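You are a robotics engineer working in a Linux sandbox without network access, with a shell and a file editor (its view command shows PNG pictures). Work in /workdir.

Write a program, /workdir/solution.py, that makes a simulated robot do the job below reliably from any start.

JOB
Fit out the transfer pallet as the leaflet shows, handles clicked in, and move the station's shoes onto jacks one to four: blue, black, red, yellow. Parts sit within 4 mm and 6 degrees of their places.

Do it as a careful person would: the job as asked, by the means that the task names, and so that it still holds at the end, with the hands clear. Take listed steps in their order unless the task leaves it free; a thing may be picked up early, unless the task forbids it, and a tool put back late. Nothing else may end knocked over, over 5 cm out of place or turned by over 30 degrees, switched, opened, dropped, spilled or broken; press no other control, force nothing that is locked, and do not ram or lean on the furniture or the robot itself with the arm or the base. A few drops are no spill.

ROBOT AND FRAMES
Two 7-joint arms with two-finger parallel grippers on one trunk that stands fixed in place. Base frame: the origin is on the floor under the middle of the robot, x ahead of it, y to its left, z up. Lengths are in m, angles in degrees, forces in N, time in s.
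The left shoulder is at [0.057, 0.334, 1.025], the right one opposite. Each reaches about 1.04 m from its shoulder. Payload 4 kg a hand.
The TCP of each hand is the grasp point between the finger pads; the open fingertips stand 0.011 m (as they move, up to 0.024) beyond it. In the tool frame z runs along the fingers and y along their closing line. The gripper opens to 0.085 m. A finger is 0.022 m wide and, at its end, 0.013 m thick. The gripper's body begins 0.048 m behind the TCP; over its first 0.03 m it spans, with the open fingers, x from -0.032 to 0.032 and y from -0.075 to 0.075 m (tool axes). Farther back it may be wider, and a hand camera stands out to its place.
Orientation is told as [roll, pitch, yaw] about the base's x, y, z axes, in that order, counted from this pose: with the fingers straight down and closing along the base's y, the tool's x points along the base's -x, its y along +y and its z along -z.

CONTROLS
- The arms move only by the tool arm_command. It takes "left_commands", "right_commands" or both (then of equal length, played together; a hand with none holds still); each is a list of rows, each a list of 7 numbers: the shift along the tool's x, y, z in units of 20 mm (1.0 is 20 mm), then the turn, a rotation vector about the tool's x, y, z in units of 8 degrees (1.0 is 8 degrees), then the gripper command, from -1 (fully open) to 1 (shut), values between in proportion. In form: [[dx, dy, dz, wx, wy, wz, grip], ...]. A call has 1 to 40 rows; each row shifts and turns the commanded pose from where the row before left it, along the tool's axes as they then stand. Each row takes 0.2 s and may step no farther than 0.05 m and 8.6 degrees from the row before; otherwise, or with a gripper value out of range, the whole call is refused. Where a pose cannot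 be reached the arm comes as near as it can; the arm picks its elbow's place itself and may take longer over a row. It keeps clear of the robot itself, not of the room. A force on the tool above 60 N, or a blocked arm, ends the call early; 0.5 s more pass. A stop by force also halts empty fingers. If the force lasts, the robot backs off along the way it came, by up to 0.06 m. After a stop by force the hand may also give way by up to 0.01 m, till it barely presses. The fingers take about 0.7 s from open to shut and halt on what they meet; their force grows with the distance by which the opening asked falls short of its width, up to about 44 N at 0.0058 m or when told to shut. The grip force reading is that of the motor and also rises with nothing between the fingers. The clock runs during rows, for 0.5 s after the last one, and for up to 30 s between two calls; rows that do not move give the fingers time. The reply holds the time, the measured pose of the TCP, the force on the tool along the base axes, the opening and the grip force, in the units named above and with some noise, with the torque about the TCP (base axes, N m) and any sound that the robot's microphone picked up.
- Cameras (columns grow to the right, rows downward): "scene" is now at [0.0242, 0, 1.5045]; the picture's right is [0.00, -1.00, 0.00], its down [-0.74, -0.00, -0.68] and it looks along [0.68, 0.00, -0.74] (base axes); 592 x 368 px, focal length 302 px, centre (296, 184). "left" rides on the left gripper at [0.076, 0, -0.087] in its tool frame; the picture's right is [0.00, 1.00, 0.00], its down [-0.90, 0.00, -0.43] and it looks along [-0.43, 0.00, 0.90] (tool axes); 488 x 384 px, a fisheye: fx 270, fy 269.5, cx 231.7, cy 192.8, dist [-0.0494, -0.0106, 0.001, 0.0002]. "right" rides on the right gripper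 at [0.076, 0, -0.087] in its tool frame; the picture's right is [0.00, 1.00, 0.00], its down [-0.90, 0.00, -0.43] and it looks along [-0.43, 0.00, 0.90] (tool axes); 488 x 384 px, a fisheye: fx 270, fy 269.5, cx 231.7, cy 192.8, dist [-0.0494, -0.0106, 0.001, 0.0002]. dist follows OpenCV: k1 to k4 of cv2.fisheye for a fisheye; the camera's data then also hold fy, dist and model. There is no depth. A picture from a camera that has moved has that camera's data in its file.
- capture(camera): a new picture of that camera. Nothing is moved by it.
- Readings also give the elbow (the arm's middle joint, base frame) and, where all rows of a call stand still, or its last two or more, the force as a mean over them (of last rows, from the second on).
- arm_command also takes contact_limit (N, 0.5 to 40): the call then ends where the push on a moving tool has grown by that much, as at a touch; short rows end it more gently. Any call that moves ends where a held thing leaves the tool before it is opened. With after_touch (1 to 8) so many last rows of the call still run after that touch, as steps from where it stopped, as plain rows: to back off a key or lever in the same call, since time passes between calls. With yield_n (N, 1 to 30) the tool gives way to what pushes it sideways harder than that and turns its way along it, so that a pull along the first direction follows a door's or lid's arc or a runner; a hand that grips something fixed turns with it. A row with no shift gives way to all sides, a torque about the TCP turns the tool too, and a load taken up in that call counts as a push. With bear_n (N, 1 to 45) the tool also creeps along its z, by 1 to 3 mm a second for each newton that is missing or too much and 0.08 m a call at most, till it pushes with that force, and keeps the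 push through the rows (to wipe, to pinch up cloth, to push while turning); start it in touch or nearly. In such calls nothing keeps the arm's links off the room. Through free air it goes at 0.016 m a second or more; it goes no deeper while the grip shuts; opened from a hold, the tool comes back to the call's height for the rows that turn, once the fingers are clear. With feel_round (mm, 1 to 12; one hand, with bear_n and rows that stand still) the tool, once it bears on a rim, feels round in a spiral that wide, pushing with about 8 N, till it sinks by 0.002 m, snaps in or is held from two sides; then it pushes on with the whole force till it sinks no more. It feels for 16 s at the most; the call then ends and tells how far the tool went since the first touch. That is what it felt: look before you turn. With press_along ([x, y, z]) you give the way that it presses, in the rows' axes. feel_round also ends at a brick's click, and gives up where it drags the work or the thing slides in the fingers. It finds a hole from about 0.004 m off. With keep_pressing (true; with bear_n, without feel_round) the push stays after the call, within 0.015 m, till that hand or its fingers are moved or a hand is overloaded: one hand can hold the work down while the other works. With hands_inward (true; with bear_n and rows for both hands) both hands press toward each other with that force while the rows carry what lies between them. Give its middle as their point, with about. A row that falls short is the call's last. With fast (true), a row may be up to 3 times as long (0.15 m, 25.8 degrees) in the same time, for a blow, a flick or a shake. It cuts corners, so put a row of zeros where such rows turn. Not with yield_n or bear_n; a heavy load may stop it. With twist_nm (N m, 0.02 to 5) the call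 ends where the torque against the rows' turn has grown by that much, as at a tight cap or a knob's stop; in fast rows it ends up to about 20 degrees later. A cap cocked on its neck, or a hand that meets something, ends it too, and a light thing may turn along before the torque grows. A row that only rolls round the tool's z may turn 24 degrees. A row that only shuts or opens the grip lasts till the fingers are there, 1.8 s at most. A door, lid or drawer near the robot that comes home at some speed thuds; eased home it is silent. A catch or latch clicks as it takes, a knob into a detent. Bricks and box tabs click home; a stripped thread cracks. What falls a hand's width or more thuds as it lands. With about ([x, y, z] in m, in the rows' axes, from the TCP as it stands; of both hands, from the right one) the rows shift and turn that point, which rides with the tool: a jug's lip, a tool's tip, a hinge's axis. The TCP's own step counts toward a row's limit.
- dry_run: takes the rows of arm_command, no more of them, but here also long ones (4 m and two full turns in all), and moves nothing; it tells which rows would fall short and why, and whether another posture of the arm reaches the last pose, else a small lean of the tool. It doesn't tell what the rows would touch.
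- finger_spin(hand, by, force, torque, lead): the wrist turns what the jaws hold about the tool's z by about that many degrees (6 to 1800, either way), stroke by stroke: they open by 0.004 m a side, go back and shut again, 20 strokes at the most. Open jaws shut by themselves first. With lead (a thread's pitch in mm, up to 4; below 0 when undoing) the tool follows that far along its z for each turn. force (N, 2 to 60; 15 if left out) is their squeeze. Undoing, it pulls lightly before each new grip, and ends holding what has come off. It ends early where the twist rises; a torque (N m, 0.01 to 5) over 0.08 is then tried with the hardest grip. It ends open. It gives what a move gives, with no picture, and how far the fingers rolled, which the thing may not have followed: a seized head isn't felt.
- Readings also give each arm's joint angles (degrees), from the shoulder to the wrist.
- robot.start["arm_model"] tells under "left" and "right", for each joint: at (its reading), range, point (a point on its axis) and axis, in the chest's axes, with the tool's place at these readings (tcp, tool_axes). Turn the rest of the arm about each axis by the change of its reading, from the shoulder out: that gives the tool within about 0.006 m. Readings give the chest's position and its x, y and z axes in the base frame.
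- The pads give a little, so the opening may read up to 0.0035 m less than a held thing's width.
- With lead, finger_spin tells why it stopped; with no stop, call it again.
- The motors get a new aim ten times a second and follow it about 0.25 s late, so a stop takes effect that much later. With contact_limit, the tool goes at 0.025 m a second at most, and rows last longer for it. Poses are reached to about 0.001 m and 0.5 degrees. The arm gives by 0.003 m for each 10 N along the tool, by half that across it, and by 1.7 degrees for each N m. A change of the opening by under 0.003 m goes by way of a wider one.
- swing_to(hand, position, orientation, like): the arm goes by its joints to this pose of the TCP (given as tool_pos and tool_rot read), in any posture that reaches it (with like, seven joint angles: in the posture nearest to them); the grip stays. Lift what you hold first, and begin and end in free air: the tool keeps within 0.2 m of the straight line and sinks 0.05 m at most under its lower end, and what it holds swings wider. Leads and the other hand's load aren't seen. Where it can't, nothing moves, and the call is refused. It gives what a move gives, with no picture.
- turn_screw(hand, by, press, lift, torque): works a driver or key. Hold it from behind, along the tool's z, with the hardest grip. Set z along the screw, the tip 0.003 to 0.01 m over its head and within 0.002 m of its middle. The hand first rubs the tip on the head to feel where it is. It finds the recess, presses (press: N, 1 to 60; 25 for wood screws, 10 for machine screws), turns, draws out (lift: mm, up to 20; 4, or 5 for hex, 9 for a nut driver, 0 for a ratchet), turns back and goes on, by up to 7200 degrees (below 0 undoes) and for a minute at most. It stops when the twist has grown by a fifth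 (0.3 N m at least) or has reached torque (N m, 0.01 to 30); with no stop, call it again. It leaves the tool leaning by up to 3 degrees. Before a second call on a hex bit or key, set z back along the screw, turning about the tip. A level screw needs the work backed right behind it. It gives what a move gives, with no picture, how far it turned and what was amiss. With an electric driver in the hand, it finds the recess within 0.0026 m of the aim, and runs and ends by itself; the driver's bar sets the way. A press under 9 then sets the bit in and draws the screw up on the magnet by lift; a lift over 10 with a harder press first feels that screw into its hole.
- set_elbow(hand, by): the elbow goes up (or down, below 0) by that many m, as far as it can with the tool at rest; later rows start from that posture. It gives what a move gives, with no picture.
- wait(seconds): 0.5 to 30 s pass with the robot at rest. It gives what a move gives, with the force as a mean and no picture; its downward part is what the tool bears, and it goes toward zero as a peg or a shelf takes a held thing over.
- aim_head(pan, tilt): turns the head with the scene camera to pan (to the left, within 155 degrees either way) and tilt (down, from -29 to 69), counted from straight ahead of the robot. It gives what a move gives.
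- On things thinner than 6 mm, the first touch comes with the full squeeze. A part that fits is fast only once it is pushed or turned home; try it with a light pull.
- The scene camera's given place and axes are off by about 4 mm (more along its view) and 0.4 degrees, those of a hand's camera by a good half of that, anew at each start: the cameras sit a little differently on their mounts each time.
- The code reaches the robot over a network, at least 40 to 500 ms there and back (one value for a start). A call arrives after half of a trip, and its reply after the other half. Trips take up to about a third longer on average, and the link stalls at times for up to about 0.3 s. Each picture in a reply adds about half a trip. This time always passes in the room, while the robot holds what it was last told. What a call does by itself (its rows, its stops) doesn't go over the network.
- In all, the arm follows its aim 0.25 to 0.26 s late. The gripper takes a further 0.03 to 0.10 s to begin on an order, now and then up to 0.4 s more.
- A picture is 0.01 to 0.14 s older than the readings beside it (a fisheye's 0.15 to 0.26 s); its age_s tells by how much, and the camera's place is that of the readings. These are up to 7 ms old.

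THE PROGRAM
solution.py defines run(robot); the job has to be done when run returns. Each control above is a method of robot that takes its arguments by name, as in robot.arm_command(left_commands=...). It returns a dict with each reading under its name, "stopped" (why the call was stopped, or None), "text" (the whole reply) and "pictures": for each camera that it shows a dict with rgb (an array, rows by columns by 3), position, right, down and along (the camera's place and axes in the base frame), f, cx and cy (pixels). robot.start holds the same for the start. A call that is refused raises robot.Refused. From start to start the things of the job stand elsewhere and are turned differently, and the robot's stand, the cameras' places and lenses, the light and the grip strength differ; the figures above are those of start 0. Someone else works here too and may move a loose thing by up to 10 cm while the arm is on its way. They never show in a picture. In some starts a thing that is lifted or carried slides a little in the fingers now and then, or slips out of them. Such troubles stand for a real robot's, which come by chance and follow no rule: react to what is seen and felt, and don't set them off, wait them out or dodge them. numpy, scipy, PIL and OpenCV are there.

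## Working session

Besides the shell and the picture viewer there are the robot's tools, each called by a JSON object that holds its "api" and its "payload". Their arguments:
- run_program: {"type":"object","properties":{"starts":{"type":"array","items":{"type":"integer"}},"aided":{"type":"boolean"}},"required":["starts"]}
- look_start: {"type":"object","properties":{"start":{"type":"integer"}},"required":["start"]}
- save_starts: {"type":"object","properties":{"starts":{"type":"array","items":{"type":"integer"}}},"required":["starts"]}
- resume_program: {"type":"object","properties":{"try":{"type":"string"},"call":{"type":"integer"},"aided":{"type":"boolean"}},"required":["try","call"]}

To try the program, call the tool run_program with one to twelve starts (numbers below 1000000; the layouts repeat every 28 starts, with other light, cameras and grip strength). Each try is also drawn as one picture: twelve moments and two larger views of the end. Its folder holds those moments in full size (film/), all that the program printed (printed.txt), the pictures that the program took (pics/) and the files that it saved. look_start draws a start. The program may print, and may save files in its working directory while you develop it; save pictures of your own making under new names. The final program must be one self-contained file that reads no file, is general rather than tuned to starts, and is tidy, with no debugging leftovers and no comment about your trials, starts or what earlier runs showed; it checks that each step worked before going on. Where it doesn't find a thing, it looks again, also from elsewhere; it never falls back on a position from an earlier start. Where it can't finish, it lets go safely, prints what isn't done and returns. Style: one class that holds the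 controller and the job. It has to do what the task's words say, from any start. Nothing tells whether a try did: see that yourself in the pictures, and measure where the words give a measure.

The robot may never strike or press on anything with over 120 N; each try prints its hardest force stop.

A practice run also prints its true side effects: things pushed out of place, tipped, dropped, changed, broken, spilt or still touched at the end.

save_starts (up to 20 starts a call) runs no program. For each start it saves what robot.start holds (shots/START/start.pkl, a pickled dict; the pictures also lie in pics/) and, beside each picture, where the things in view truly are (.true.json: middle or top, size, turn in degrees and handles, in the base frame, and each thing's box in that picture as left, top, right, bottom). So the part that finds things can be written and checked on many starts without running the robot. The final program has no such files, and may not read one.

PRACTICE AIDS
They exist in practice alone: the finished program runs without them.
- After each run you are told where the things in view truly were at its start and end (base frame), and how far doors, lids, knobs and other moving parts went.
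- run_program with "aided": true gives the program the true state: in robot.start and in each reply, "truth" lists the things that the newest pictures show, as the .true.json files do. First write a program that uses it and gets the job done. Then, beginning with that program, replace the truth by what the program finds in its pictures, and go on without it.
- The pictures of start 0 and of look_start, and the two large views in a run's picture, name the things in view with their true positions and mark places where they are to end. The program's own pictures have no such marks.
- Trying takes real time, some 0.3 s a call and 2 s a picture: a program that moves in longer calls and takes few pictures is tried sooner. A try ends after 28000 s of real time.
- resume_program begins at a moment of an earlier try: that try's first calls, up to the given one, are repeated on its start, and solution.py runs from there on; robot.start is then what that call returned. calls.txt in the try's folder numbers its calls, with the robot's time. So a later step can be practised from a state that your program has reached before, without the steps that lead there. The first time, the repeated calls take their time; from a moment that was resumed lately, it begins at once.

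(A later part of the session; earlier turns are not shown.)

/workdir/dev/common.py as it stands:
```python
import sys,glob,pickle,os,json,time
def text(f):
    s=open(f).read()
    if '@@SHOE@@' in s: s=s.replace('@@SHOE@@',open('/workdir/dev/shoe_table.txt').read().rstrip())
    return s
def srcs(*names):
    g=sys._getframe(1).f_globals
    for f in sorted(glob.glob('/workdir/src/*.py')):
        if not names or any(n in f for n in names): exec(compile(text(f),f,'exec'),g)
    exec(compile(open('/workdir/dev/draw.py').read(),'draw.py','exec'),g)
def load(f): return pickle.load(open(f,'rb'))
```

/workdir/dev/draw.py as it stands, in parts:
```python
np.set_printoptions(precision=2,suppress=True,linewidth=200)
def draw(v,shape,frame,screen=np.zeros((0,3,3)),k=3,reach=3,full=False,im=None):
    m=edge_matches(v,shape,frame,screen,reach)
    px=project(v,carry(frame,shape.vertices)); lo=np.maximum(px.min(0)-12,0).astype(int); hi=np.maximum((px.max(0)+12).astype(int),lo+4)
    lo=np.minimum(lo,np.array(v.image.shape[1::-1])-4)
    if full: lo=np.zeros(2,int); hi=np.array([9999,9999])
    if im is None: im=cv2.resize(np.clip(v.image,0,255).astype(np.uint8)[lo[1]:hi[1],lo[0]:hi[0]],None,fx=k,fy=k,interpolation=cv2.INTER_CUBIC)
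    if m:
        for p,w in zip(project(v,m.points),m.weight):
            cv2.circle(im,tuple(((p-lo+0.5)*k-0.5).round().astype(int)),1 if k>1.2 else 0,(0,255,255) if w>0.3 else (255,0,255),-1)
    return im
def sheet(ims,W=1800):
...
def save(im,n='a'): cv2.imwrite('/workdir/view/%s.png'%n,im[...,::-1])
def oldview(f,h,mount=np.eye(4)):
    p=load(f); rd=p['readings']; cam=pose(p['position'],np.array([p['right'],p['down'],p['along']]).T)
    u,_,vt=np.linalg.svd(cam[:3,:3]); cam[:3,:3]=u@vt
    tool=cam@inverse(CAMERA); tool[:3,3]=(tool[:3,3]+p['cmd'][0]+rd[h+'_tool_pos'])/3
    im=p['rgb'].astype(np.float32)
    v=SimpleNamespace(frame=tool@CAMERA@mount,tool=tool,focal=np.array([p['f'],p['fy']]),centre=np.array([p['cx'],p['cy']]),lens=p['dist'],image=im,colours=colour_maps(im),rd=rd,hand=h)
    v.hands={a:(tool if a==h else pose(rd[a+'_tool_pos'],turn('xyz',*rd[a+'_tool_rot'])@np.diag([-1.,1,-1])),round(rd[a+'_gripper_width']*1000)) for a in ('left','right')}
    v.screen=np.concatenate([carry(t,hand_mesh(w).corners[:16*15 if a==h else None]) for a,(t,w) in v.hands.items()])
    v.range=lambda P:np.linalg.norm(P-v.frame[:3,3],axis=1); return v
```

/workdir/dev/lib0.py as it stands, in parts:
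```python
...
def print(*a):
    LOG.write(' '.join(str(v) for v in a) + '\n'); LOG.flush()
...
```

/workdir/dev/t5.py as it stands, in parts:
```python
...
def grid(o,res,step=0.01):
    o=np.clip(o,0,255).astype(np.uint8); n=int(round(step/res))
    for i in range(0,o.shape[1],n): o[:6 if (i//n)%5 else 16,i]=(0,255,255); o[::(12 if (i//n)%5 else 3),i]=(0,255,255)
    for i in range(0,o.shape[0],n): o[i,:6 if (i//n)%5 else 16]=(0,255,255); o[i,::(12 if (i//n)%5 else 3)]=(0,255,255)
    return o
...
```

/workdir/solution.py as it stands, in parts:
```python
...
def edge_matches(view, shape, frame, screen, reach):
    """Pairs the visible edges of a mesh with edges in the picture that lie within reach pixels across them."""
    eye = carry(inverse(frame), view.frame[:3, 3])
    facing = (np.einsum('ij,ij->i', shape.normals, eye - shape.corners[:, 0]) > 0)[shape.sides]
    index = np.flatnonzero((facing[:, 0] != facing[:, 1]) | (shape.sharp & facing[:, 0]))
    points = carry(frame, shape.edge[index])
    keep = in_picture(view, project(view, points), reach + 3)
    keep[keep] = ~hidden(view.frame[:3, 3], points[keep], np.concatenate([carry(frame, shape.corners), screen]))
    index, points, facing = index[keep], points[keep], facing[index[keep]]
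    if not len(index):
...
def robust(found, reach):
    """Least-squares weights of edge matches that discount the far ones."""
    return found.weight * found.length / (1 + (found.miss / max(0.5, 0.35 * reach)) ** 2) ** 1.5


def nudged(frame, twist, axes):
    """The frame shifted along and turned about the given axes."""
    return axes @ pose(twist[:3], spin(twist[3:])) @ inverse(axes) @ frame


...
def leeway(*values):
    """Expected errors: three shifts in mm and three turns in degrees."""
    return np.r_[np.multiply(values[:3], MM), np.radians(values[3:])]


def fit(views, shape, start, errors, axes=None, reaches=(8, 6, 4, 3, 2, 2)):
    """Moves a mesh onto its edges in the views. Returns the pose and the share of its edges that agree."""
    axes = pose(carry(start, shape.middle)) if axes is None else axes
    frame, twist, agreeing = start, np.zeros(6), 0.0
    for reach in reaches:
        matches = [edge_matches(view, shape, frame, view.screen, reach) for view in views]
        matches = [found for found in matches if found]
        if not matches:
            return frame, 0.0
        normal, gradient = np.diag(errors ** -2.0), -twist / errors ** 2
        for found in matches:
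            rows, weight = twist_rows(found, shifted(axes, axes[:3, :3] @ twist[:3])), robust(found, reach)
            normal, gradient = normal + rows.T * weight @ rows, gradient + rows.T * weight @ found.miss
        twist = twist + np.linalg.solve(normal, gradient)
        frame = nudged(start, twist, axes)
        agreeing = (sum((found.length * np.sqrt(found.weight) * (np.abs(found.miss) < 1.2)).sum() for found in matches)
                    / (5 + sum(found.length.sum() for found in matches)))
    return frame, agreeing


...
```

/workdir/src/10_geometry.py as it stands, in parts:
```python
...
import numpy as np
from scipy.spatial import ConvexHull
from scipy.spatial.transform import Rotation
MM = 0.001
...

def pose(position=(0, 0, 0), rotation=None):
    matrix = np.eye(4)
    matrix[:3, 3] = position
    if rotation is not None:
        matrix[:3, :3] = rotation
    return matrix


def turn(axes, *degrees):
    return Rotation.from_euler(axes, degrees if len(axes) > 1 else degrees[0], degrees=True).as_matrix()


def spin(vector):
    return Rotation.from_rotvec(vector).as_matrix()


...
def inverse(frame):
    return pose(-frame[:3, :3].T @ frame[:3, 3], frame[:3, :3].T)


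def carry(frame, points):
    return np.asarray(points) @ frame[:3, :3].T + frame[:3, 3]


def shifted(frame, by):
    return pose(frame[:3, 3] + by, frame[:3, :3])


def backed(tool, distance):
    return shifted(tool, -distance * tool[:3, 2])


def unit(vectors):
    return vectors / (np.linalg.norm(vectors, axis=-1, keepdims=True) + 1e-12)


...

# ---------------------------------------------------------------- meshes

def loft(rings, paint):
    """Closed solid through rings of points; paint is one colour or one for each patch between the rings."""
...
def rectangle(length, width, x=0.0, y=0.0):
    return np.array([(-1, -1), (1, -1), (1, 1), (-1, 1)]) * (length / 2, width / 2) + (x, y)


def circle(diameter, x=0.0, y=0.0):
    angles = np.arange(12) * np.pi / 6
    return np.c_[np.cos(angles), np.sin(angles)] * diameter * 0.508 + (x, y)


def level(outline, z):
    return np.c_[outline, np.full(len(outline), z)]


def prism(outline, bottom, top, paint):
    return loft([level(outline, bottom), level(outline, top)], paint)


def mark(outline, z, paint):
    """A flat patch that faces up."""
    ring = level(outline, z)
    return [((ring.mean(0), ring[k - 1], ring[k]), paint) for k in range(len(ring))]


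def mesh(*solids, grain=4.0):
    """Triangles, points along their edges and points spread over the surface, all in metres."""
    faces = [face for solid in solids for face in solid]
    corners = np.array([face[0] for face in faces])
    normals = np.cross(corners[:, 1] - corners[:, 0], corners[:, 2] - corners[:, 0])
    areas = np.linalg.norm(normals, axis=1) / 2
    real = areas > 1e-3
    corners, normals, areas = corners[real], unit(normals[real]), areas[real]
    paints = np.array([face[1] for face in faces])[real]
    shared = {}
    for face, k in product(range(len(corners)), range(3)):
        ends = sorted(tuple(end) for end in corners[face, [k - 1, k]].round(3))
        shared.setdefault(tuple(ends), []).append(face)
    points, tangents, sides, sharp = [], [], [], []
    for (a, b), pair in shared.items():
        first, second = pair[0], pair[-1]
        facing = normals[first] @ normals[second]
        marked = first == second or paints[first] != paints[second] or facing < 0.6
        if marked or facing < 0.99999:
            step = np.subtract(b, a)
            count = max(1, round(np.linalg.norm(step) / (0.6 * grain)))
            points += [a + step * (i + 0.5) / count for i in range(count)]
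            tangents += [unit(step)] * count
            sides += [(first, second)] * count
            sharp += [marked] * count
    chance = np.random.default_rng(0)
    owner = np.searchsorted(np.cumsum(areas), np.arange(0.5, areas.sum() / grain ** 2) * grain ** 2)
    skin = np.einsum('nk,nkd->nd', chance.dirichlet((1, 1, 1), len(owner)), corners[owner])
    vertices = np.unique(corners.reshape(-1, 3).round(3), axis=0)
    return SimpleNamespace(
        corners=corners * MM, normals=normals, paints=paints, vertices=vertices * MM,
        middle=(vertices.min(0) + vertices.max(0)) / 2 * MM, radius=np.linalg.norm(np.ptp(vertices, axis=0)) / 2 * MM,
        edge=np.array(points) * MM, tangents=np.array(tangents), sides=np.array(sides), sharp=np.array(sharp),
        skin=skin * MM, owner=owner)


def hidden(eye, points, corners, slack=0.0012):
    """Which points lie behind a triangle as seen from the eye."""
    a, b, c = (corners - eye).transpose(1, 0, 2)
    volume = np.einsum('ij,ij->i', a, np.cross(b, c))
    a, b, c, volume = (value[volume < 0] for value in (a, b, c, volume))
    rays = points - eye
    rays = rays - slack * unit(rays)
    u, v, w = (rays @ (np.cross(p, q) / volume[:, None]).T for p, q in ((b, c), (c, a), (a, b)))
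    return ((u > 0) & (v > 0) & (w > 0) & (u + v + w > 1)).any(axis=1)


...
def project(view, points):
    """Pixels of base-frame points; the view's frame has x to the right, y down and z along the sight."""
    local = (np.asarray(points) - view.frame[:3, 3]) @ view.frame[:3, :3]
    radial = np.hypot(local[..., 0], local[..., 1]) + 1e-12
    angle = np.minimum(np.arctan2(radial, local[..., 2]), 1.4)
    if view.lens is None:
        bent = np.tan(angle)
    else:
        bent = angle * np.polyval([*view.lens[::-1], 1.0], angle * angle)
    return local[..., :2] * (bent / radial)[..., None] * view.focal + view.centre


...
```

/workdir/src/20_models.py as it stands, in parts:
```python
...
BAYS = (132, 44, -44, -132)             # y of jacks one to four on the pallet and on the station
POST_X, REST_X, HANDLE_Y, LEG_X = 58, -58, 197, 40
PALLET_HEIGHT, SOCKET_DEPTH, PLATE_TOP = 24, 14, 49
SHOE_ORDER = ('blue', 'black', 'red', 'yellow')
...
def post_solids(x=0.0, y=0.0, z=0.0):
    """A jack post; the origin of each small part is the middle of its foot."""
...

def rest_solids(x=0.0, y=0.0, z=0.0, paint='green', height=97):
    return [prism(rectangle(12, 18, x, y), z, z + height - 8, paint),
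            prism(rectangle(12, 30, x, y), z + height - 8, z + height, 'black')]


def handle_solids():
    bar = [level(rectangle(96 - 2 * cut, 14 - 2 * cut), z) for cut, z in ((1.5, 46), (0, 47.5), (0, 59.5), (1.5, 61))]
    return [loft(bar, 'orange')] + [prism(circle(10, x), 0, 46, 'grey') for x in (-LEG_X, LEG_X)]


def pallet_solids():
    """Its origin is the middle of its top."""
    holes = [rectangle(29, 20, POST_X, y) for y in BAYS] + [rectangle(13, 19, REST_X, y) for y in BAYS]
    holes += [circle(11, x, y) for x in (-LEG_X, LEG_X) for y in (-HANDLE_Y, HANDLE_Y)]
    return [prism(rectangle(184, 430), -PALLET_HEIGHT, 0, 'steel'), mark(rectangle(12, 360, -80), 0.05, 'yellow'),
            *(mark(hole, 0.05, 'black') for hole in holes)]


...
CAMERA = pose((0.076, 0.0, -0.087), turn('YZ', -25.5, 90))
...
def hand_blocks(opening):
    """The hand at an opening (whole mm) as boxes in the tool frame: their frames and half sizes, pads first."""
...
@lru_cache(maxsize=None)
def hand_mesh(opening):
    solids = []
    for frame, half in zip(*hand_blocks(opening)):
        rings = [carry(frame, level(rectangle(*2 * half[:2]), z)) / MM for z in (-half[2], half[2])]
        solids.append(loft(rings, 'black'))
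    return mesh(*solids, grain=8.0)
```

View /workdir/view/a.png

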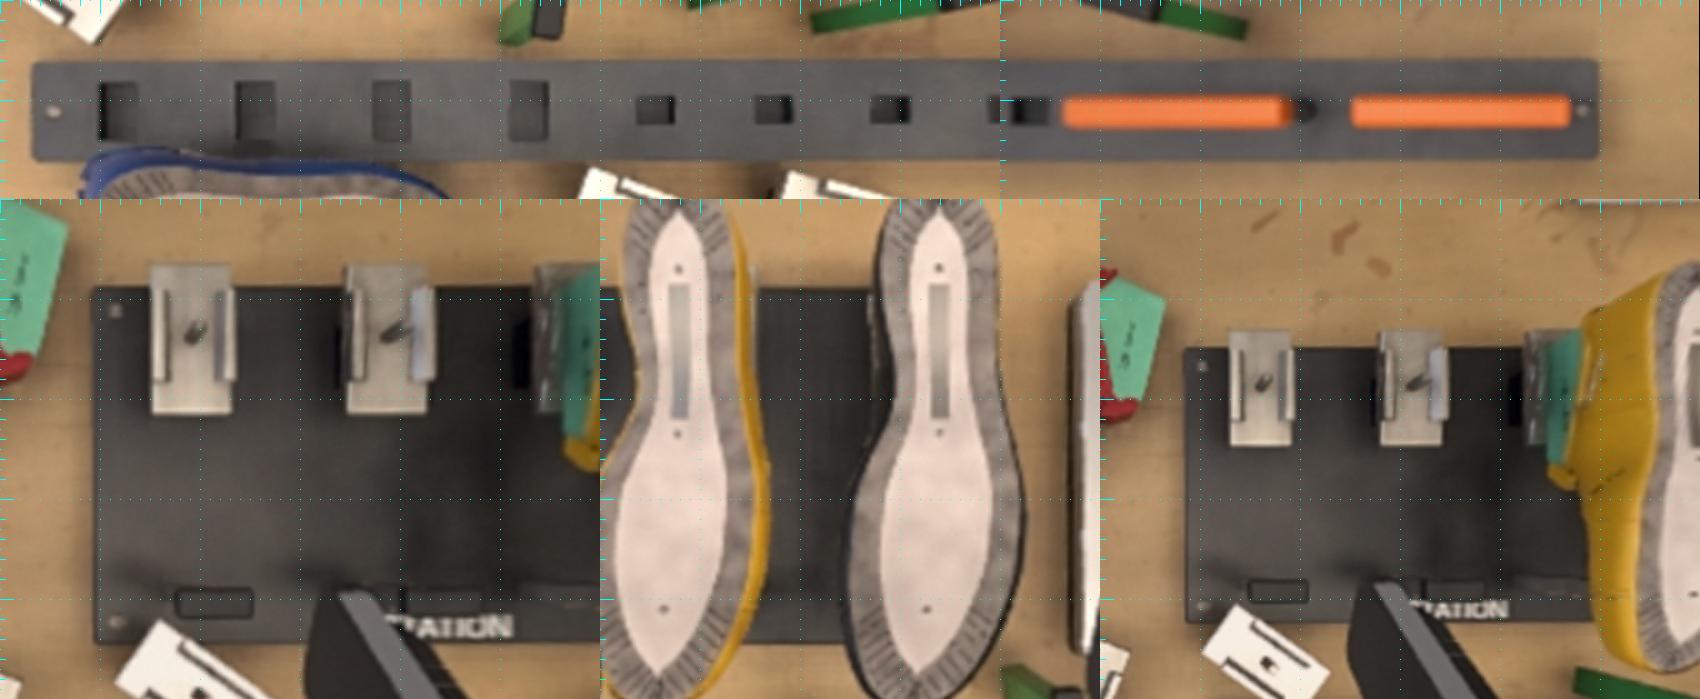

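```bash
cd /workdir; python3 - <<'EOF'
s=open('src/10_geometry.py').read()
a=s.index("def mesh(*solids"); 
s=s[:a]+'''def mesh(*solids, grain=4.0):
    """Triangles, points along their edges and points spread over the surface, all in metres."""
    faces = [face for solid in solids for face in solid]
    corners = np.array([face[0] for face in faces])
    normals = np.cross(corners[:, 1] - corners[:, 0], corners[:, 2] - corners[:, 0])
    areas = np.linalg.norm(normals, axis=1) / 2
    real = areas > 1e-3
    corners, normals, areas = corners[real], unit(normals[real]), areas[real]
    paints = np.array([PAINTS.index(face[1]) for face in faces])[real]
    shared = {}
    for face, k in product(range(len(corners)), range(3)):
        ends = sorted(tuple(end) for end in corners[face, [k - 1, k]].round(3))
        shared.setdefault(tuple(ends), []).append(face)
    points, tangents, sides, sharp = [], [], [], []
    for (a, b), pair in shared.items():
        first, second = pair[0], pair[-1]
        facing = normals[first] @ normals[second]
        marked = first == second or paints[first] != paints[second] or facing < 0.6
        if marked or facing < 0.99999:
            step = np.subtract(b, a)
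            count = max(1, round(np.linalg.norm(step) / (0.6 * grain)))
            points += [a + step * (i + 0.5) / count for i in range(count)]
            tangents += [unit(step)] * count
            sides += [(first, second)] * count
            sharp += [marked] * count
    chance = np.random.default_rng(0)
    owner = np.searchsorted(np.cumsum(areas), np.arange(0.5, areas.sum() / grain ** 2) * grain ** 2)
    skin = np.einsum('nk,nkd->nd', chance.dirichlet((1, 1, 1), len(owner)), corners[owner])
    vertices = np.unique(corners.reshape(-1, 3).round(3), axis=0)
    probes = thinned(skin, 200)
    shown = [np.maximum(normals[owner[probes]] @ way, 0) * ~hidden(way, skin[probes] * MM, corners * MM) for way in WAYS]
    return SimpleNamespace(
        corners=corners * MM, normals=normals, paints=paints, vertices=vertices * MM,
        middle=(vertices.min(0) + vertices.max(0)) / 2 * MM, radius=np.linalg.norm(np.ptp(vertices, axis=0)) / 2 * MM,
        edge=np.array(points) * MM, tangents=np.array(tangents), sides=np.array(sides), sharp=np.array(sharp),
        skin=np.r_[skin, vertices] * MM, probes=(skin[probes] * MM).astype(np.float32), probe_paints=paints[owner[probes]],
        shown=np.array(shown, np.float32) / np.sum(shown, axis=1).mean())


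def thinned(points, count):
    """Indices of so many points that lie far from one another."""
    chosen, distance = [0], np.full(len(points), np.inf)
    for _ in range(min(count, len(points)) - 1):
        distance = np.minimum(distance, np.linalg.norm(points - points[chosen[-1]], axis=1))
        chosen.append(distance.argmax())
    return np.array(chosen)


def hidden(eye, points, corners, slack=0.0012):
    """Which points lie behind a triangle as seen from the eye."""
    a, b, c = (corners - eye).transpose(1, 0, 2)
    volume = np.einsum('ij,ij->i', a, np.cross(b, c))
    a, b, c, volume = (value[volume < 0] for value in (a, b, c, volume))
    rays = points - eye
    rays = rays - slack * unit(rays)
    u, v, w = (rays @ (np.cross(p, q) / volume[:, None]).T for p, q in ((b, c), (c, a), (a, b)))
    return ((u > 0) & (v > 0) & (w > 0) & (u + v + w > 1)).any(axis=1)
'''
s=s.replace('''def pose(position=(0, 0, 0), rotation=None):
    matrix = np.eye(4)
    matrix[:3, 3] = position
    if rotation is not None:
        matrix[:3, :3] = rotation
    return matrix
''','''def pose(position=(0, 0, 0), rotation=np.eye(3)):
    """One pose or, like most of the helpers below, a whole array of them."""
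    matrix = np.zeros(np.broadcast_shapes(np.shape(position)[:-1], np.shape(rotation)[:-2]) + (4, 4))
    matrix[..., :3, :3], matrix[..., :3, 3], matrix[..., 3, 3] = rotation, position, 1
    return matrix
''')
s=s.replace('''    return Rotation.from_euler(axes, degrees if len(axes) > 1 else degrees[0], degrees=True).as_matrix()
''','''    angles = np.stack(np.broadcast_arrays(*degrees), axis=-1)
    return Rotation.from_euler(axes, angles.reshape(-1, len(axes)), degrees=True).as_matrix().reshape(*angles.shape[:-1], 3, 3)
''')
s=s.replace('''    return pose(-frame[:3, :3].T @ frame[:3, 3], frame[:3, :3].T)
''','''    return pose(-(frame[..., None, :3, 3] @ frame[..., :3, :3])[..., 0, :], frame[..., :3, :3].swapaxes(-1, -2))
''')
s=s.replace('''    return np.asarray(points) @ frame[:3, :3].T + frame[:3, 3]
''','''    origin = frame[..., :3, 3].reshape(*frame.shape[:-2], *[1] * (np.ndim(points) - 1), 3)
    return np.asarray(points) @ frame[..., :3, :3].swapaxes(-1, -2) + origin
''')
s=s.replace("return pose(frame[:3, 3] + by, frame[:3, :3])","return pose(frame[..., :3, 3] + by, frame[..., :3, :3])")
s=s.replace("return shifted(tool, -distance * tool[:3, 2])","return shifted(tool, -distance * tool[..., :3, 2])")
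s=s.replace('''# ---------------------------------------------------------------- meshes
''','''def directions(count):
    """Unit vectors spread evenly over the sphere, from straight up to straight down."""
    z, around = np.linspace(1, -1, count), np.arange(count) * np.pi * (3 - 5 ** 0.5)
    return np.c_[np.sqrt(1 - z * z) * np.cos(around), np.sqrt(1 - z * z) * np.sin(around), z]


WAYS = directions(150)
ATTITUDES = turn('ZYZ', np.arange(0, 360, 15)[:, None], -np.degrees(np.arccos(WAYS[:, 2])),
                 -np.degrees(np.arctan2(WAYS[:, 1], WAYS[:, 0]))).reshape(-1, 3, 3)


# ---------------------------------------------------------------- meshes

PAINTS = ('wood', 'room', 'red', 'orange', 'yellow', 'green', 'mint', 'blue', 'black', 'slate', 'steel', 'grey', 'white')

''')
open('src/10_geometry.py','w').write(s)
s=open('src/20_models.py').read()
s=s.replace("mark(rectangle(12, 360, -80), 0.05, 'yellow'),","mark(rectangle(10, 354, -83), 0.05, 'yellow'),")
s=s.replace("*(mark(hole, 0.05, 'black') for hole in holes)]","""*(mark(hole, 0.05, 'slate') for hole in holes)]


def station_solids():
    \"\"\"Its origin is on its plate, between the jacks and the toe rests.\"\"\"
    solids = [prism(rectangle(178, 343, 7.5), -6, 0, 'slate')]
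    for y in BAYS:
        solids += post_solids(POST_X, y, -STATION_SINK) + rest_solids(REST_X, y, -STATION_SINK, 'grey')
    return solids""")
s=s.replace("PALLET_HEIGHT, SOCKET_DEPTH, PLATE_TOP = 24, 14, 49","PALLET_HEIGHT, SOCKET_DEPTH, STATION_SINK, PLATE_TOP = 24, 14, 10.5, 49")
s=s.replace("""paint='green', height=97):
    return [prism(rectangle(12, 18, x, y), z, z + height - 8, paint),
            prism(rectangle(12, 30, x, y), z + height - 8, z + height, 'black')]""","""paint='green'):
    return [prism(rectangle(12, 18, x, y), z, z + 89, paint), prism(rectangle(12, 30, x, y), z + 89, z + 97, 'slate')]""")
s=s.replace("prism(circle(10, x), 0, 46, 'grey')","prism(circle(10, x), 0, 46, 'slate')")
s=s.replace("""def hand_mesh(opening):
    solids = []
    for frame, half in zip(*hand_blocks(opening)):
        rings = [carry(frame, level(rectangle(*2 * half[:2]), z)) / MM for z in (-half[2], half[2])]
        solids.append(loft(rings, 'black'))
    return mesh(*solids, grain=8.0)""","""def hand_shape(opening):
    \"\"\"The boxes' triangles, and points on their corners and edges.\"\"\"
    frames, halves = hand_blocks(opening)
    cube = np.array([corners for corners, _ in prism(rectangle(2, 2), -1, 1, 'black')])
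    corners = np.concatenate([carry(frame, cube * half) for frame, half in zip(frames, halves)])
    lattice = np.array(list(product((-1, 1), (-1, 1), np.linspace(-1, 1, 4))))
    skin = np.concatenate([carry(frame, lattice * half) for frame, half in zip(frames, halves)])
    return SimpleNamespace(corners=corners, paints=np.full(len(corners), PAINTS.index('black')), skin=skin)""")
open('src/20_models.py','w').write(s)
EOF
cat > src/30_vision.py <<'EOF'

# ---------------------------------------------------------------- pictures

WOOD = np.array([160.0, 130.0, 92.0])


def ramp(value, low, high):
    return np.clip((value - low) / (high - low), 0, 1)


def likenesses(image):
    """For each of the PAINTS, how much each pixel looks like it (0 to 255)."""
    hue, saturation, value = cv2.split(cv2.cvtColor(cv2.GaussianBlur(image, (0, 0), 0.7) / 255, cv2.COLOR_RGB2HSV))

    def near(centre, full, none):
        return ramp(np.abs((hue - centre + 180) % 360 - 180), none, full)

    lit, pale = ramp(value, 0.06, 0.14), ramp(saturation, 0.36, 0.24)
    dim = ramp(saturation * value, 0.13, 0.08)
    maps = {
        'wood': near(33, 8, 14) * ramp(saturation, 0.22, 0.32) * ramp(saturation, 0.72, 0.62) * ramp(value, 0.15, 0.28),
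        'room': np.full_like(hue, 0.75),
        'red': near(355, 12, 20) * ramp(saturation, 0.40, 0.55) * lit,
        'orange': near(18, 8, 13) * ramp(saturation, 0.52, 0.64) * ramp(value, 0.25, 0.4),
        'yellow': near(44, 8, 13) * ramp(saturation, 0.56, 0.68) * lit,
        'green': near(120, 30, 50) * ramp(saturation, 0.30, 0.48) * lit,
        'mint': near(145, 30, 50) * ramp(saturation, 0.12, 0.24) * lit,
        'blue': near(222, 20, 35) * ramp(saturation, 0.28, 0.45) * ramp(value, 0.03, 0.08),
        'black': dim * ramp(value, 0.34, 0.20),
        'slate': dim * ramp(value, 0.52, 0.40),
        'steel': pale * ramp(value, 0.28, 0.46),
        'grey': pale * ramp(value, 0.18, 0.32),
        'white': pale * ramp(value, 0.36, 0.56)}
    return np.array([(255 * maps[paint]).astype(np.uint8) for paint in PAINTS])


def woody(image):
    hue, saturation, value = cv2.split(cv2.cvtColor(image / 255, cv2.COLOR_RGB2HSV))
    return (np.abs(hue - 34) < 9) & (saturation > 0.28) & (saturation < 0.58) & (value > 0.25)


def develop(picture, gain):
    """A picture without its lens's distortion, its colours balanced on the bench's wood where enough of that shows."""
    image = picture['rgb'].astype(np.float32)
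    lens = np.array([[picture['f'], 0, picture['cx']], [0, picture.get('fy', picture['f']), picture['cy']], [0, 0, 1]])
    valid = np.ones(image.shape[:2], np.uint8)
    wood = woody(image)
    if wood.mean() > 0.04:
        gain = (WOOD / np.median(image[wood], axis=0)).astype(np.float32)
    if 'dist' in picture:
        flat = np.array([[lens[0, 0], 0, 330], [0, lens[0, 0], 225], [0, 0, 1]])
        maps = cv2.fisheye.initUndistortRectifyMap(lens, np.array(picture['dist'], float), np.eye(3), flat, (660, 440), cv2.CV_32FC1)
        image, valid, lens = cv2.remap(image, *maps, cv2.INTER_CUBIC), cv2.remap(valid, *maps, cv2.INTER_NEAREST), flat
        valid &= cv2.circle(np.zeros_like(valid), (330, 225), int(1.3 * flat[0, 0]), 1, -1)
    image = np.maximum(image, 0) * gain
    valid = cv2.erode(valid, np.ones((5, 5)), borderValue=0) > 0
    patches, labels, sizes, _ = cv2.connectedComponentsWithStats(cv2.erode(woody(image).astype(np.uint8), np.ones((3, 3))))
    bench = np.zeros(valid.shape, np.uint8)
    large = np.isin(labels, [k for k in range(1, patches) if sizes[k, cv2.CC_STAT_AREA] > 150])
    if large.any():
        cv2.fillConvexPoly(bench, cv2.convexHull(cv2.findNonZero(large.astype(np.uint8))), 1)
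    return SimpleNamespace(image=image, focal=lens[0, 0], centre=lens[:2, 2], valid=valid, gain=gain,
                           ground=1 - bench, colours=likenesses(image))


def pixels_of(view, local):
    return local[..., :2] / np.maximum(local[..., 2:], 0.002) * view.focal + view.centre.astype(local.dtype)


def project(view, points):
    """Pixels of base-frame points; the view's frame has x to the right, y down and z along the sight."""
    return pixels_of(view, carry(inverse(view.frame), points))


def cells_of(view, local):
    """Flat indices of the pixels that show points of the view's frame; those outside land on its invalid border."""
    rows, columns = view.valid.shape
    pixels = pixels_of(view, local) + 0.5
    return np.clip(pixels[..., 1], 0, rows - 1).astype(np.int32) * columns + np.clip(pixels[..., 0], 0, columns - 1).astype(np.int32)


def in_sight(view, points, slack=0.004):
    local = carry(inverse(view.frame), points)
    return (local[..., 2] > 0.01) & (local[..., 2] < view.depth.ravel()[cells_of(view, local)] + slack)


def expect(view, things):
    """Draws the known things and the hands into a view: how far off they are and how well they explain each pixel."""
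    placed = [(thing.shape, thing.frame) for thing in things if thing.frame is not None] + view.hands
    corners = np.concatenate([carry(inverse(view.frame) @ frame, shape.corners) for shape, frame in placed])
    paints = np.concatenate([shape.paints for shape, _ in placed])
    normals = np.cross(corners[:, 1] - corners[:, 0], corners[:, 2] - corners[:, 0])
    offsets = (normals * corners[:, 0]).sum(axis=1)
    outlines = (16 * pixels_of(view, corners)).astype(np.int32)
    drawn = np.flatnonzero((offsets < 0) & (corners[..., 2].min(axis=1) > 0.004) & (outlines.max(axis=1) > 0).all(axis=1)
                           & (outlines.min(axis=1) < 16 * np.array(view.valid.shape[::-1])).all(axis=1))
    face = np.full(view.valid.shape, len(corners), np.int32)
    for k in drawn[np.argsort(-corners[drawn, :, 2].max(axis=1))].tolist():
        cv2.fillConvexPoly(face, outlines[k], k, cv2.LINE_4, 4)
    planes = np.r_[normals / np.minimum(offsets, -1e-15)[:, None], [(0, 0, 0.1)]].astype(np.float32)
    across, down = ((np.arange(size, dtype=np.float32) - np.float32(middle)) / np.float32(view.focal)
                    for size, middle in zip(face.shape[::-1], view.centre))
    nearness = planes[:, 0][face] * across + planes[:, 1][face] * down[:, None] + planes[:, 2][face]
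    depth = np.maximum(1 / np.maximum(nearness, 0.1), np.r_[corners[..., 2].min(axis=1), 0].astype(np.float32)[face])
    view.depth = cv2.erode(np.where(view.valid, depth, np.float32(0)), np.ones((3, 3)))
    paint = np.where(face < len(corners), np.r_[paints, 0][face], view.ground)
    view.explained = np.take_along_axis(view.colours, paint[None], 0)[0]
    return view


# ---------------------------------------------------------------- finding a thing by its colours

def evidence(views, shape, frames):
    """For each pose, how much better the mesh explains the pixels it covers, and how much of it shows; 1 is a whole view."""
    gained, covered = np.zeros((2, len(frames)))
    for view in views:
        local = (inverse(view.frame) @ frames).astype(np.float32)
        eye = carry(inverse(frames), view.frame[:3, 3]) - shape.middle
        points = carry(local, shape.probes)
        cells = cells_of(view, points)
        weight = shape.shown[(eye @ WAYS.T).argmax(axis=1)] * (points[..., 2] < view.depth.ravel()[cells] + 0.006)
        gain = view.colours.ravel()[cells + shape.probe_paints * view.valid.size].astype(np.float32) - view.explained.ravel()[cells]
        gained += (weight * (gain / 255 - 0.08)).sum(axis=1)
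        covered += weight.sum(axis=1)
    return gained, covered


def climb(merit, starts, middle, errors, rounds=(60, 30, 16, 10, 6, 4, 3)):
    """Improves the best of many starting poses by trying ever smaller random changes; returns the best few."""
    chance = np.random.default_rng(len(starts))
    frames, merits = starts, merit(starts)
    for number, keep in enumerate(rounds):
        frames = frames[np.argsort(-merits)[:keep]]
        steps = chance.normal(size=(len(frames), 20 + 8 * number, 6)) * errors * 0.75 ** number
        steps[:, 0] = 0
        centres = carry(frames, middle)[:, None]
        turns = spin(steps[..., 3:].reshape(-1, 3)).reshape(*steps.shape[:2], 3, 3)
        tried = pose(centres + steps[..., :3], turns) @ pose(-centres) @ frames[:, None]
        scores = merit(tried.reshape(-1, 4, 4)).reshape(steps.shape[:2])
        frames, merits = tried[np.arange(len(frames)), scores.argmax(axis=1)], scores.max(axis=1)
    return frames[np.argsort(-merits)]


def clusters(views, paints, grid, spread, count):
    """The places in a grid of points where most views show one of the paints and nothing known accounts for it."""
    votes, voters = np.zeros((2, *grid.shape[:3]), np.float32)
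    for view in views:
        fresh = np.maximum(view.colours[[PAINTS.index(paint) for paint in paints]].max(axis=0).astype(np.float32) - view.explained, 0)
        local = carry(inverse(view.frame), grid)
        cells = cells_of(view, local)
        seen = (local[..., 2] > 0.02) & (local[..., 2] < view.depth.ravel()[cells])
        votes += seen * np.sqrt(cv2.blur(fresh / 255, (5, 5)).ravel()[cells].clip(0, 1))
        voters += seen
    density = gaussian_filter((votes / (voters + 0.7)) ** 4, spread, mode='nearest')
    peaks = (density == maximum_filter(density, 5)) & (density > 0.002)
    return grid[peaks][np.argsort(-density[peaks])[:count]]


# ---------------------------------------------------------------- placing a thing by its edges

def sample(image, pixels):
    return cv2.remap(image, pixels.astype(np.float32), None, cv2.INTER_LINEAR, borderMode=cv2.BORDER_REPLICATE)


def edge_matches(view, shape, frame, reach):
    """Pairs the visible edges of a mesh with edges in the picture that lie within reach pixels across them."""
    eye = carry(inverse(frame), view.frame[:3, 3])
    facing = (np.einsum('ij,ij->i', shape.normals, eye - shape.corners[:, 0]) > 0)[shape.sides]
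    index = np.flatnonzero((facing[:, 0] != facing[:, 1]) | (shape.sharp & facing[:, 0]))
    index = index[in_sight(view, carry(frame, shape.edge[index]))]
    index = index[~hidden(eye, shape.edge[index], shape.corners)]
    if not len(index):
        return None
    points, facing = carry(frame, shape.edge[index]), facing[index]
    near = np.where(facing[:, 0], shape.sides[index, 0], shape.sides[index, 1])
    far = shape.sides[index].sum(axis=1) - near
    pixels = project(view, points)
    along = project(view, points + MM * shape.tangents[index] @ frame[:3, :3].T) - pixels
    normals = unit(along[:, ::-1] * (1, -1))
    inward = project(view, points + 0.05 * (carry(frame, shape.corners[near].mean(axis=1)) - points)) - pixels
    normals *= -np.sign(np.einsum('ij,ij->i', normals, inward) + 1e-12)[:, None]
    offsets = np.arange(-reach - 2, reach + 2.1, 0.5)
    line = pixels[:, None] + offsets[:, None] * normals[:, None]
    profile = sum(sample(view.image, line + side * unit(along)[:, None]) for side in (-1, 0, 1)) / 3
    strength = np.linalg.norm(profile[:, 2:] - profile[:, :-2], axis=2)[:, 3:-3]
    inner, outer = np.zeros((2, *line.shape[:2]))
    for paint in set(shape.paints[near]) | set(shape.paints[far]):
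        likeness = sample(view.colours[paint], line) / 255
        inner[shape.paints[near] == paint] = likeness[shape.paints[near] == paint]
        outer[shape.paints[far] == paint] = likeness[shape.paints[far] == paint]
    beyond = np.where((facing.all(axis=1) & (near != far))[:, None], outer[:, 8:], 1 - inner[:, 8:])
    likely = (0.1 + 0.9 * inner[:, :-8]) * (0.4 + 0.6 * beyond)
    offsets = offsets[4:-4]
    merit = np.sqrt(strength) * likely * np.exp(-0.5 * (offsets / (0.9 * reach)) ** 2)
    merit[:, 1:-1] *= (strength[:, 1:-1] >= strength[:, :-2]) & (strength[:, 1:-1] >= strength[:, 2:])
    best, row = 1 + merit[:, 1:-1].argmax(axis=1), np.arange(len(index))
    before, peak, after = (strength[row, best + k] for k in (-1, 0, 1))
    miss = offsets[best] + np.clip(0.25 * (after - before) / (2 * peak - before - after + 1e-6), -0.25, 0.25)
    slope = np.stack([((project(view, points + 0.1 * MM * axis) - pixels) * normals).sum(axis=1) for axis in np.eye(3)], 1)
    scale = view.focal * MM / np.linalg.norm(points - view.frame[:3, 3], axis=1)
    return SimpleNamespace(index=index, points=points, slope=slope / (0.1 * MM), miss=miss, scale=scale,
                           weight=ramp(peak, 3, 14) * likely[row, best] * (merit[row, best] > 0),
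                           length=np.minimum(np.linalg.norm(along, axis=1) / scale, 1))


def robust(found, reach):
    """Least-squares weights of edge matches that discount the far ones."""
    return found.weight * found.length / (1 + (found.miss / max(0.5, 0.35 * reach)) ** 2) ** 1.5


def nudged(frame, twist, axes):
    """The frame shifted along and turned about the given axes."""
    return axes @ pose(twist[:3], spin(twist[3:])) @ inverse(axes) @ frame


def twist_rows(found, axes):
    local = found.slope @ axes[:3, :3]
    return np.c_[local, np.cross(carry(inverse(axes), found.points), local)]


def leeway(*values):
    """Expected errors: three shifts in mm and three turns in degrees."""
    return np.r_[np.multiply(values[:3], MM), np.radians(values[3:])]


def fit(views, shape, start, errors, axes=None, reaches=(8, 6, 4, 3, 2, 2)):
    """Moves a mesh onto its edges in the views. Returns the pose and the share of its edges that agree."""
    axes = pose(carry(start, shape.middle)) if axes is None else axes
    frame, twist, agreeing = start, np.zeros(6), 0.0
    for reach in reaches:
        matches = [found for found in (edge_matches(view, shape, frame, reach) for view in views) if found]
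        if not matches:
            return frame, 0.0
        normal, gradient = np.diag(errors ** -2.0), -twist / errors ** 2
        for found in matches:
            rows, weight = twist_rows(found, shifted(axes, axes[:3, :3] @ twist[:3])), robust(found, reach)
            normal, gradient = normal + rows.T * weight @ rows, gradient + rows.T * weight @ found.miss
        twist = twist + np.linalg.solve(normal, gradient)
        frame = nudged(start, twist, axes)
        agreeing = (sum((found.length * np.sqrt(found.weight) * (np.abs(found.miss) < 0.8 + 0.4 * found.scale)).sum() for found in matches)
                    / (5 + sum(found.length.sum() for found in matches)))
    return frame, agreeing


def calibrate(views, shape, start):
    """Fits a level mesh and the mounting of the cameras together. Returns the mesh's pose and each camera's error."""
    cameras = sorted({view.camera for view in views})
    errors = np.r_[leeway(30, 30, 10, 0.02, 0.02, 5), np.tile(leeway(2.5, 2.5, 2.5, 0.3, 0.3, 0.3), len(cameras)),
                   np.tile(leeway(0.4, 0.4, 0.4, 0.06, 0.06, 0.06), len(views))]
    axes, state = pose(start[:3, 3]), np.zeros(len(errors))
    blocks = np.arange(len(errors)).reshape(-1, 6)
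    for reach in (14, 10, 7, 5, 3, 2, 2, 2):
        normal, gradient = np.diag(errors ** -2.0), -state / errors ** 2
        for view, own in zip(views, blocks[1 + len(cameras):]):
            mount, trial = blocks[1 + cameras.index(view.camera)], SimpleNamespace(**vars(view))
            trial.frame = nudged(view.frame, state[mount] + state[own], view.frame)
            found = edge_matches(trial, shape, nudged(start, state[:6], axes), reach)
            if found:
                rows, weight = np.zeros((len(found.miss), len(errors))), robust(found, reach)
                rows[:, :6] = twist_rows(found, axes)
                rows[:, mount] = rows[:, own] = -twist_rows(found, trial.frame)
                normal, gradient = normal + rows.T * weight @ rows, gradient + rows.T * weight @ found.miss
        state = state + np.linalg.solve(normal, gradient)
    return nudged(start, state[:6], axes), {camera: pose(state[own[:3]], spin(state[own[3:]])) for camera, own in zip(cameras, blocks[1:])}
EOF
sed -i 's/^from scipy.spatial import ConvexHull/from scipy.ndimage import gaussian_filter, maximum_filter\nfrom scipy.spatial import ConvexHull/' src/10_geometry.py
python3 - <<'EOF'
s=open('/workdir/dev/draw.py').read()
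s=s.replace("def draw(v,shape,frame,screen=np.zeros((0,3,3)),k=3","def draw(v,shape,frame,k=3").replace("edge_matches(v,shape,frame,screen,reach)","edge_matches(v,shape,frame,reach)")
s=s[:s.index('def oldview')]+'''
def rawview(p,gain=np.ones(3,np.float32)):
    v=develop(p,gain); v.camera=h=p['camera']
    cam=pose(p['position'],Rotation.from_matrix(np.array([p['right'],p['down'],p['along']]).T).as_matrix())
    tools=dict(p['measured'])
    if h in tools:
        t=cam@inverse(CAMERA); t[:3,3]=(t[:3,3]+tools[h][:3,3])/2; tools[h]=t; cam=t@CAMERA
    v.frame=v.raw=cam; v.hands=[(hand_shape(round(p['width'][a]*1000)),tools[a]) for a in tools]; v.truth=p.get('truth'); return v
PAL=np.array([(160,130,92),(60,0,60),(255,0,0),(255,128,0),(255,255,0),(0,160,0),(120,255,200),(0,0,255),(0,0,0),(70,70,90),(200,200,220),(128,128,128),(255,255,255)],np.float32)
def classes(v):
    c=v.colours.astype(np.float32).copy(); c[1]=110; c[11]*=0.9; c[8]*=1.02; return PAL[c.argmax(0)].astype(np.uint8)
def rgb(v): return np.clip(v.image,0,255).astype(np.uint8)
'''
open('/workdir/dev/draw.py','w').write(s)
EOF
cat > dev/t8.py <<'EOF'
import sys; sys.path.insert(0,'dev')
from common import *
srcs('10_','20_','30_')
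ims=[]
for s,k in ((8,8),(1,7),(11,3),(2,5),(14,0),(3,11)):
    t=time.time(); v=rawview(load('runs/010_start%d/v%02d.pkl'%(s,k))); t1=time.time(); expect(v,[]); print(t1-t,time.time()-t1)
    c=classes(v); c[v.depth<0.15]//=2; i=rgb(v); i[v.ground>0]=i[v.ground>0]*0.7
    ims+=[i,c]
save(sheet([cv2.resize(i,None,fx=.75,fy=.75,interpolation=cv2.INTER_AREA) for i in ims],1985))
EOF
python3 dev/t8.py
```

```text
0.10488295555114746 0.010047435760498047
0.0903174877166748 0.009606122970581055
0.0813751220703125 0.009394168853759766
0.07998514175415039 0.009868621826171875
0.049790143966674805 0.007607221603393555
0.08338260650634766 0.012806892395019531
```

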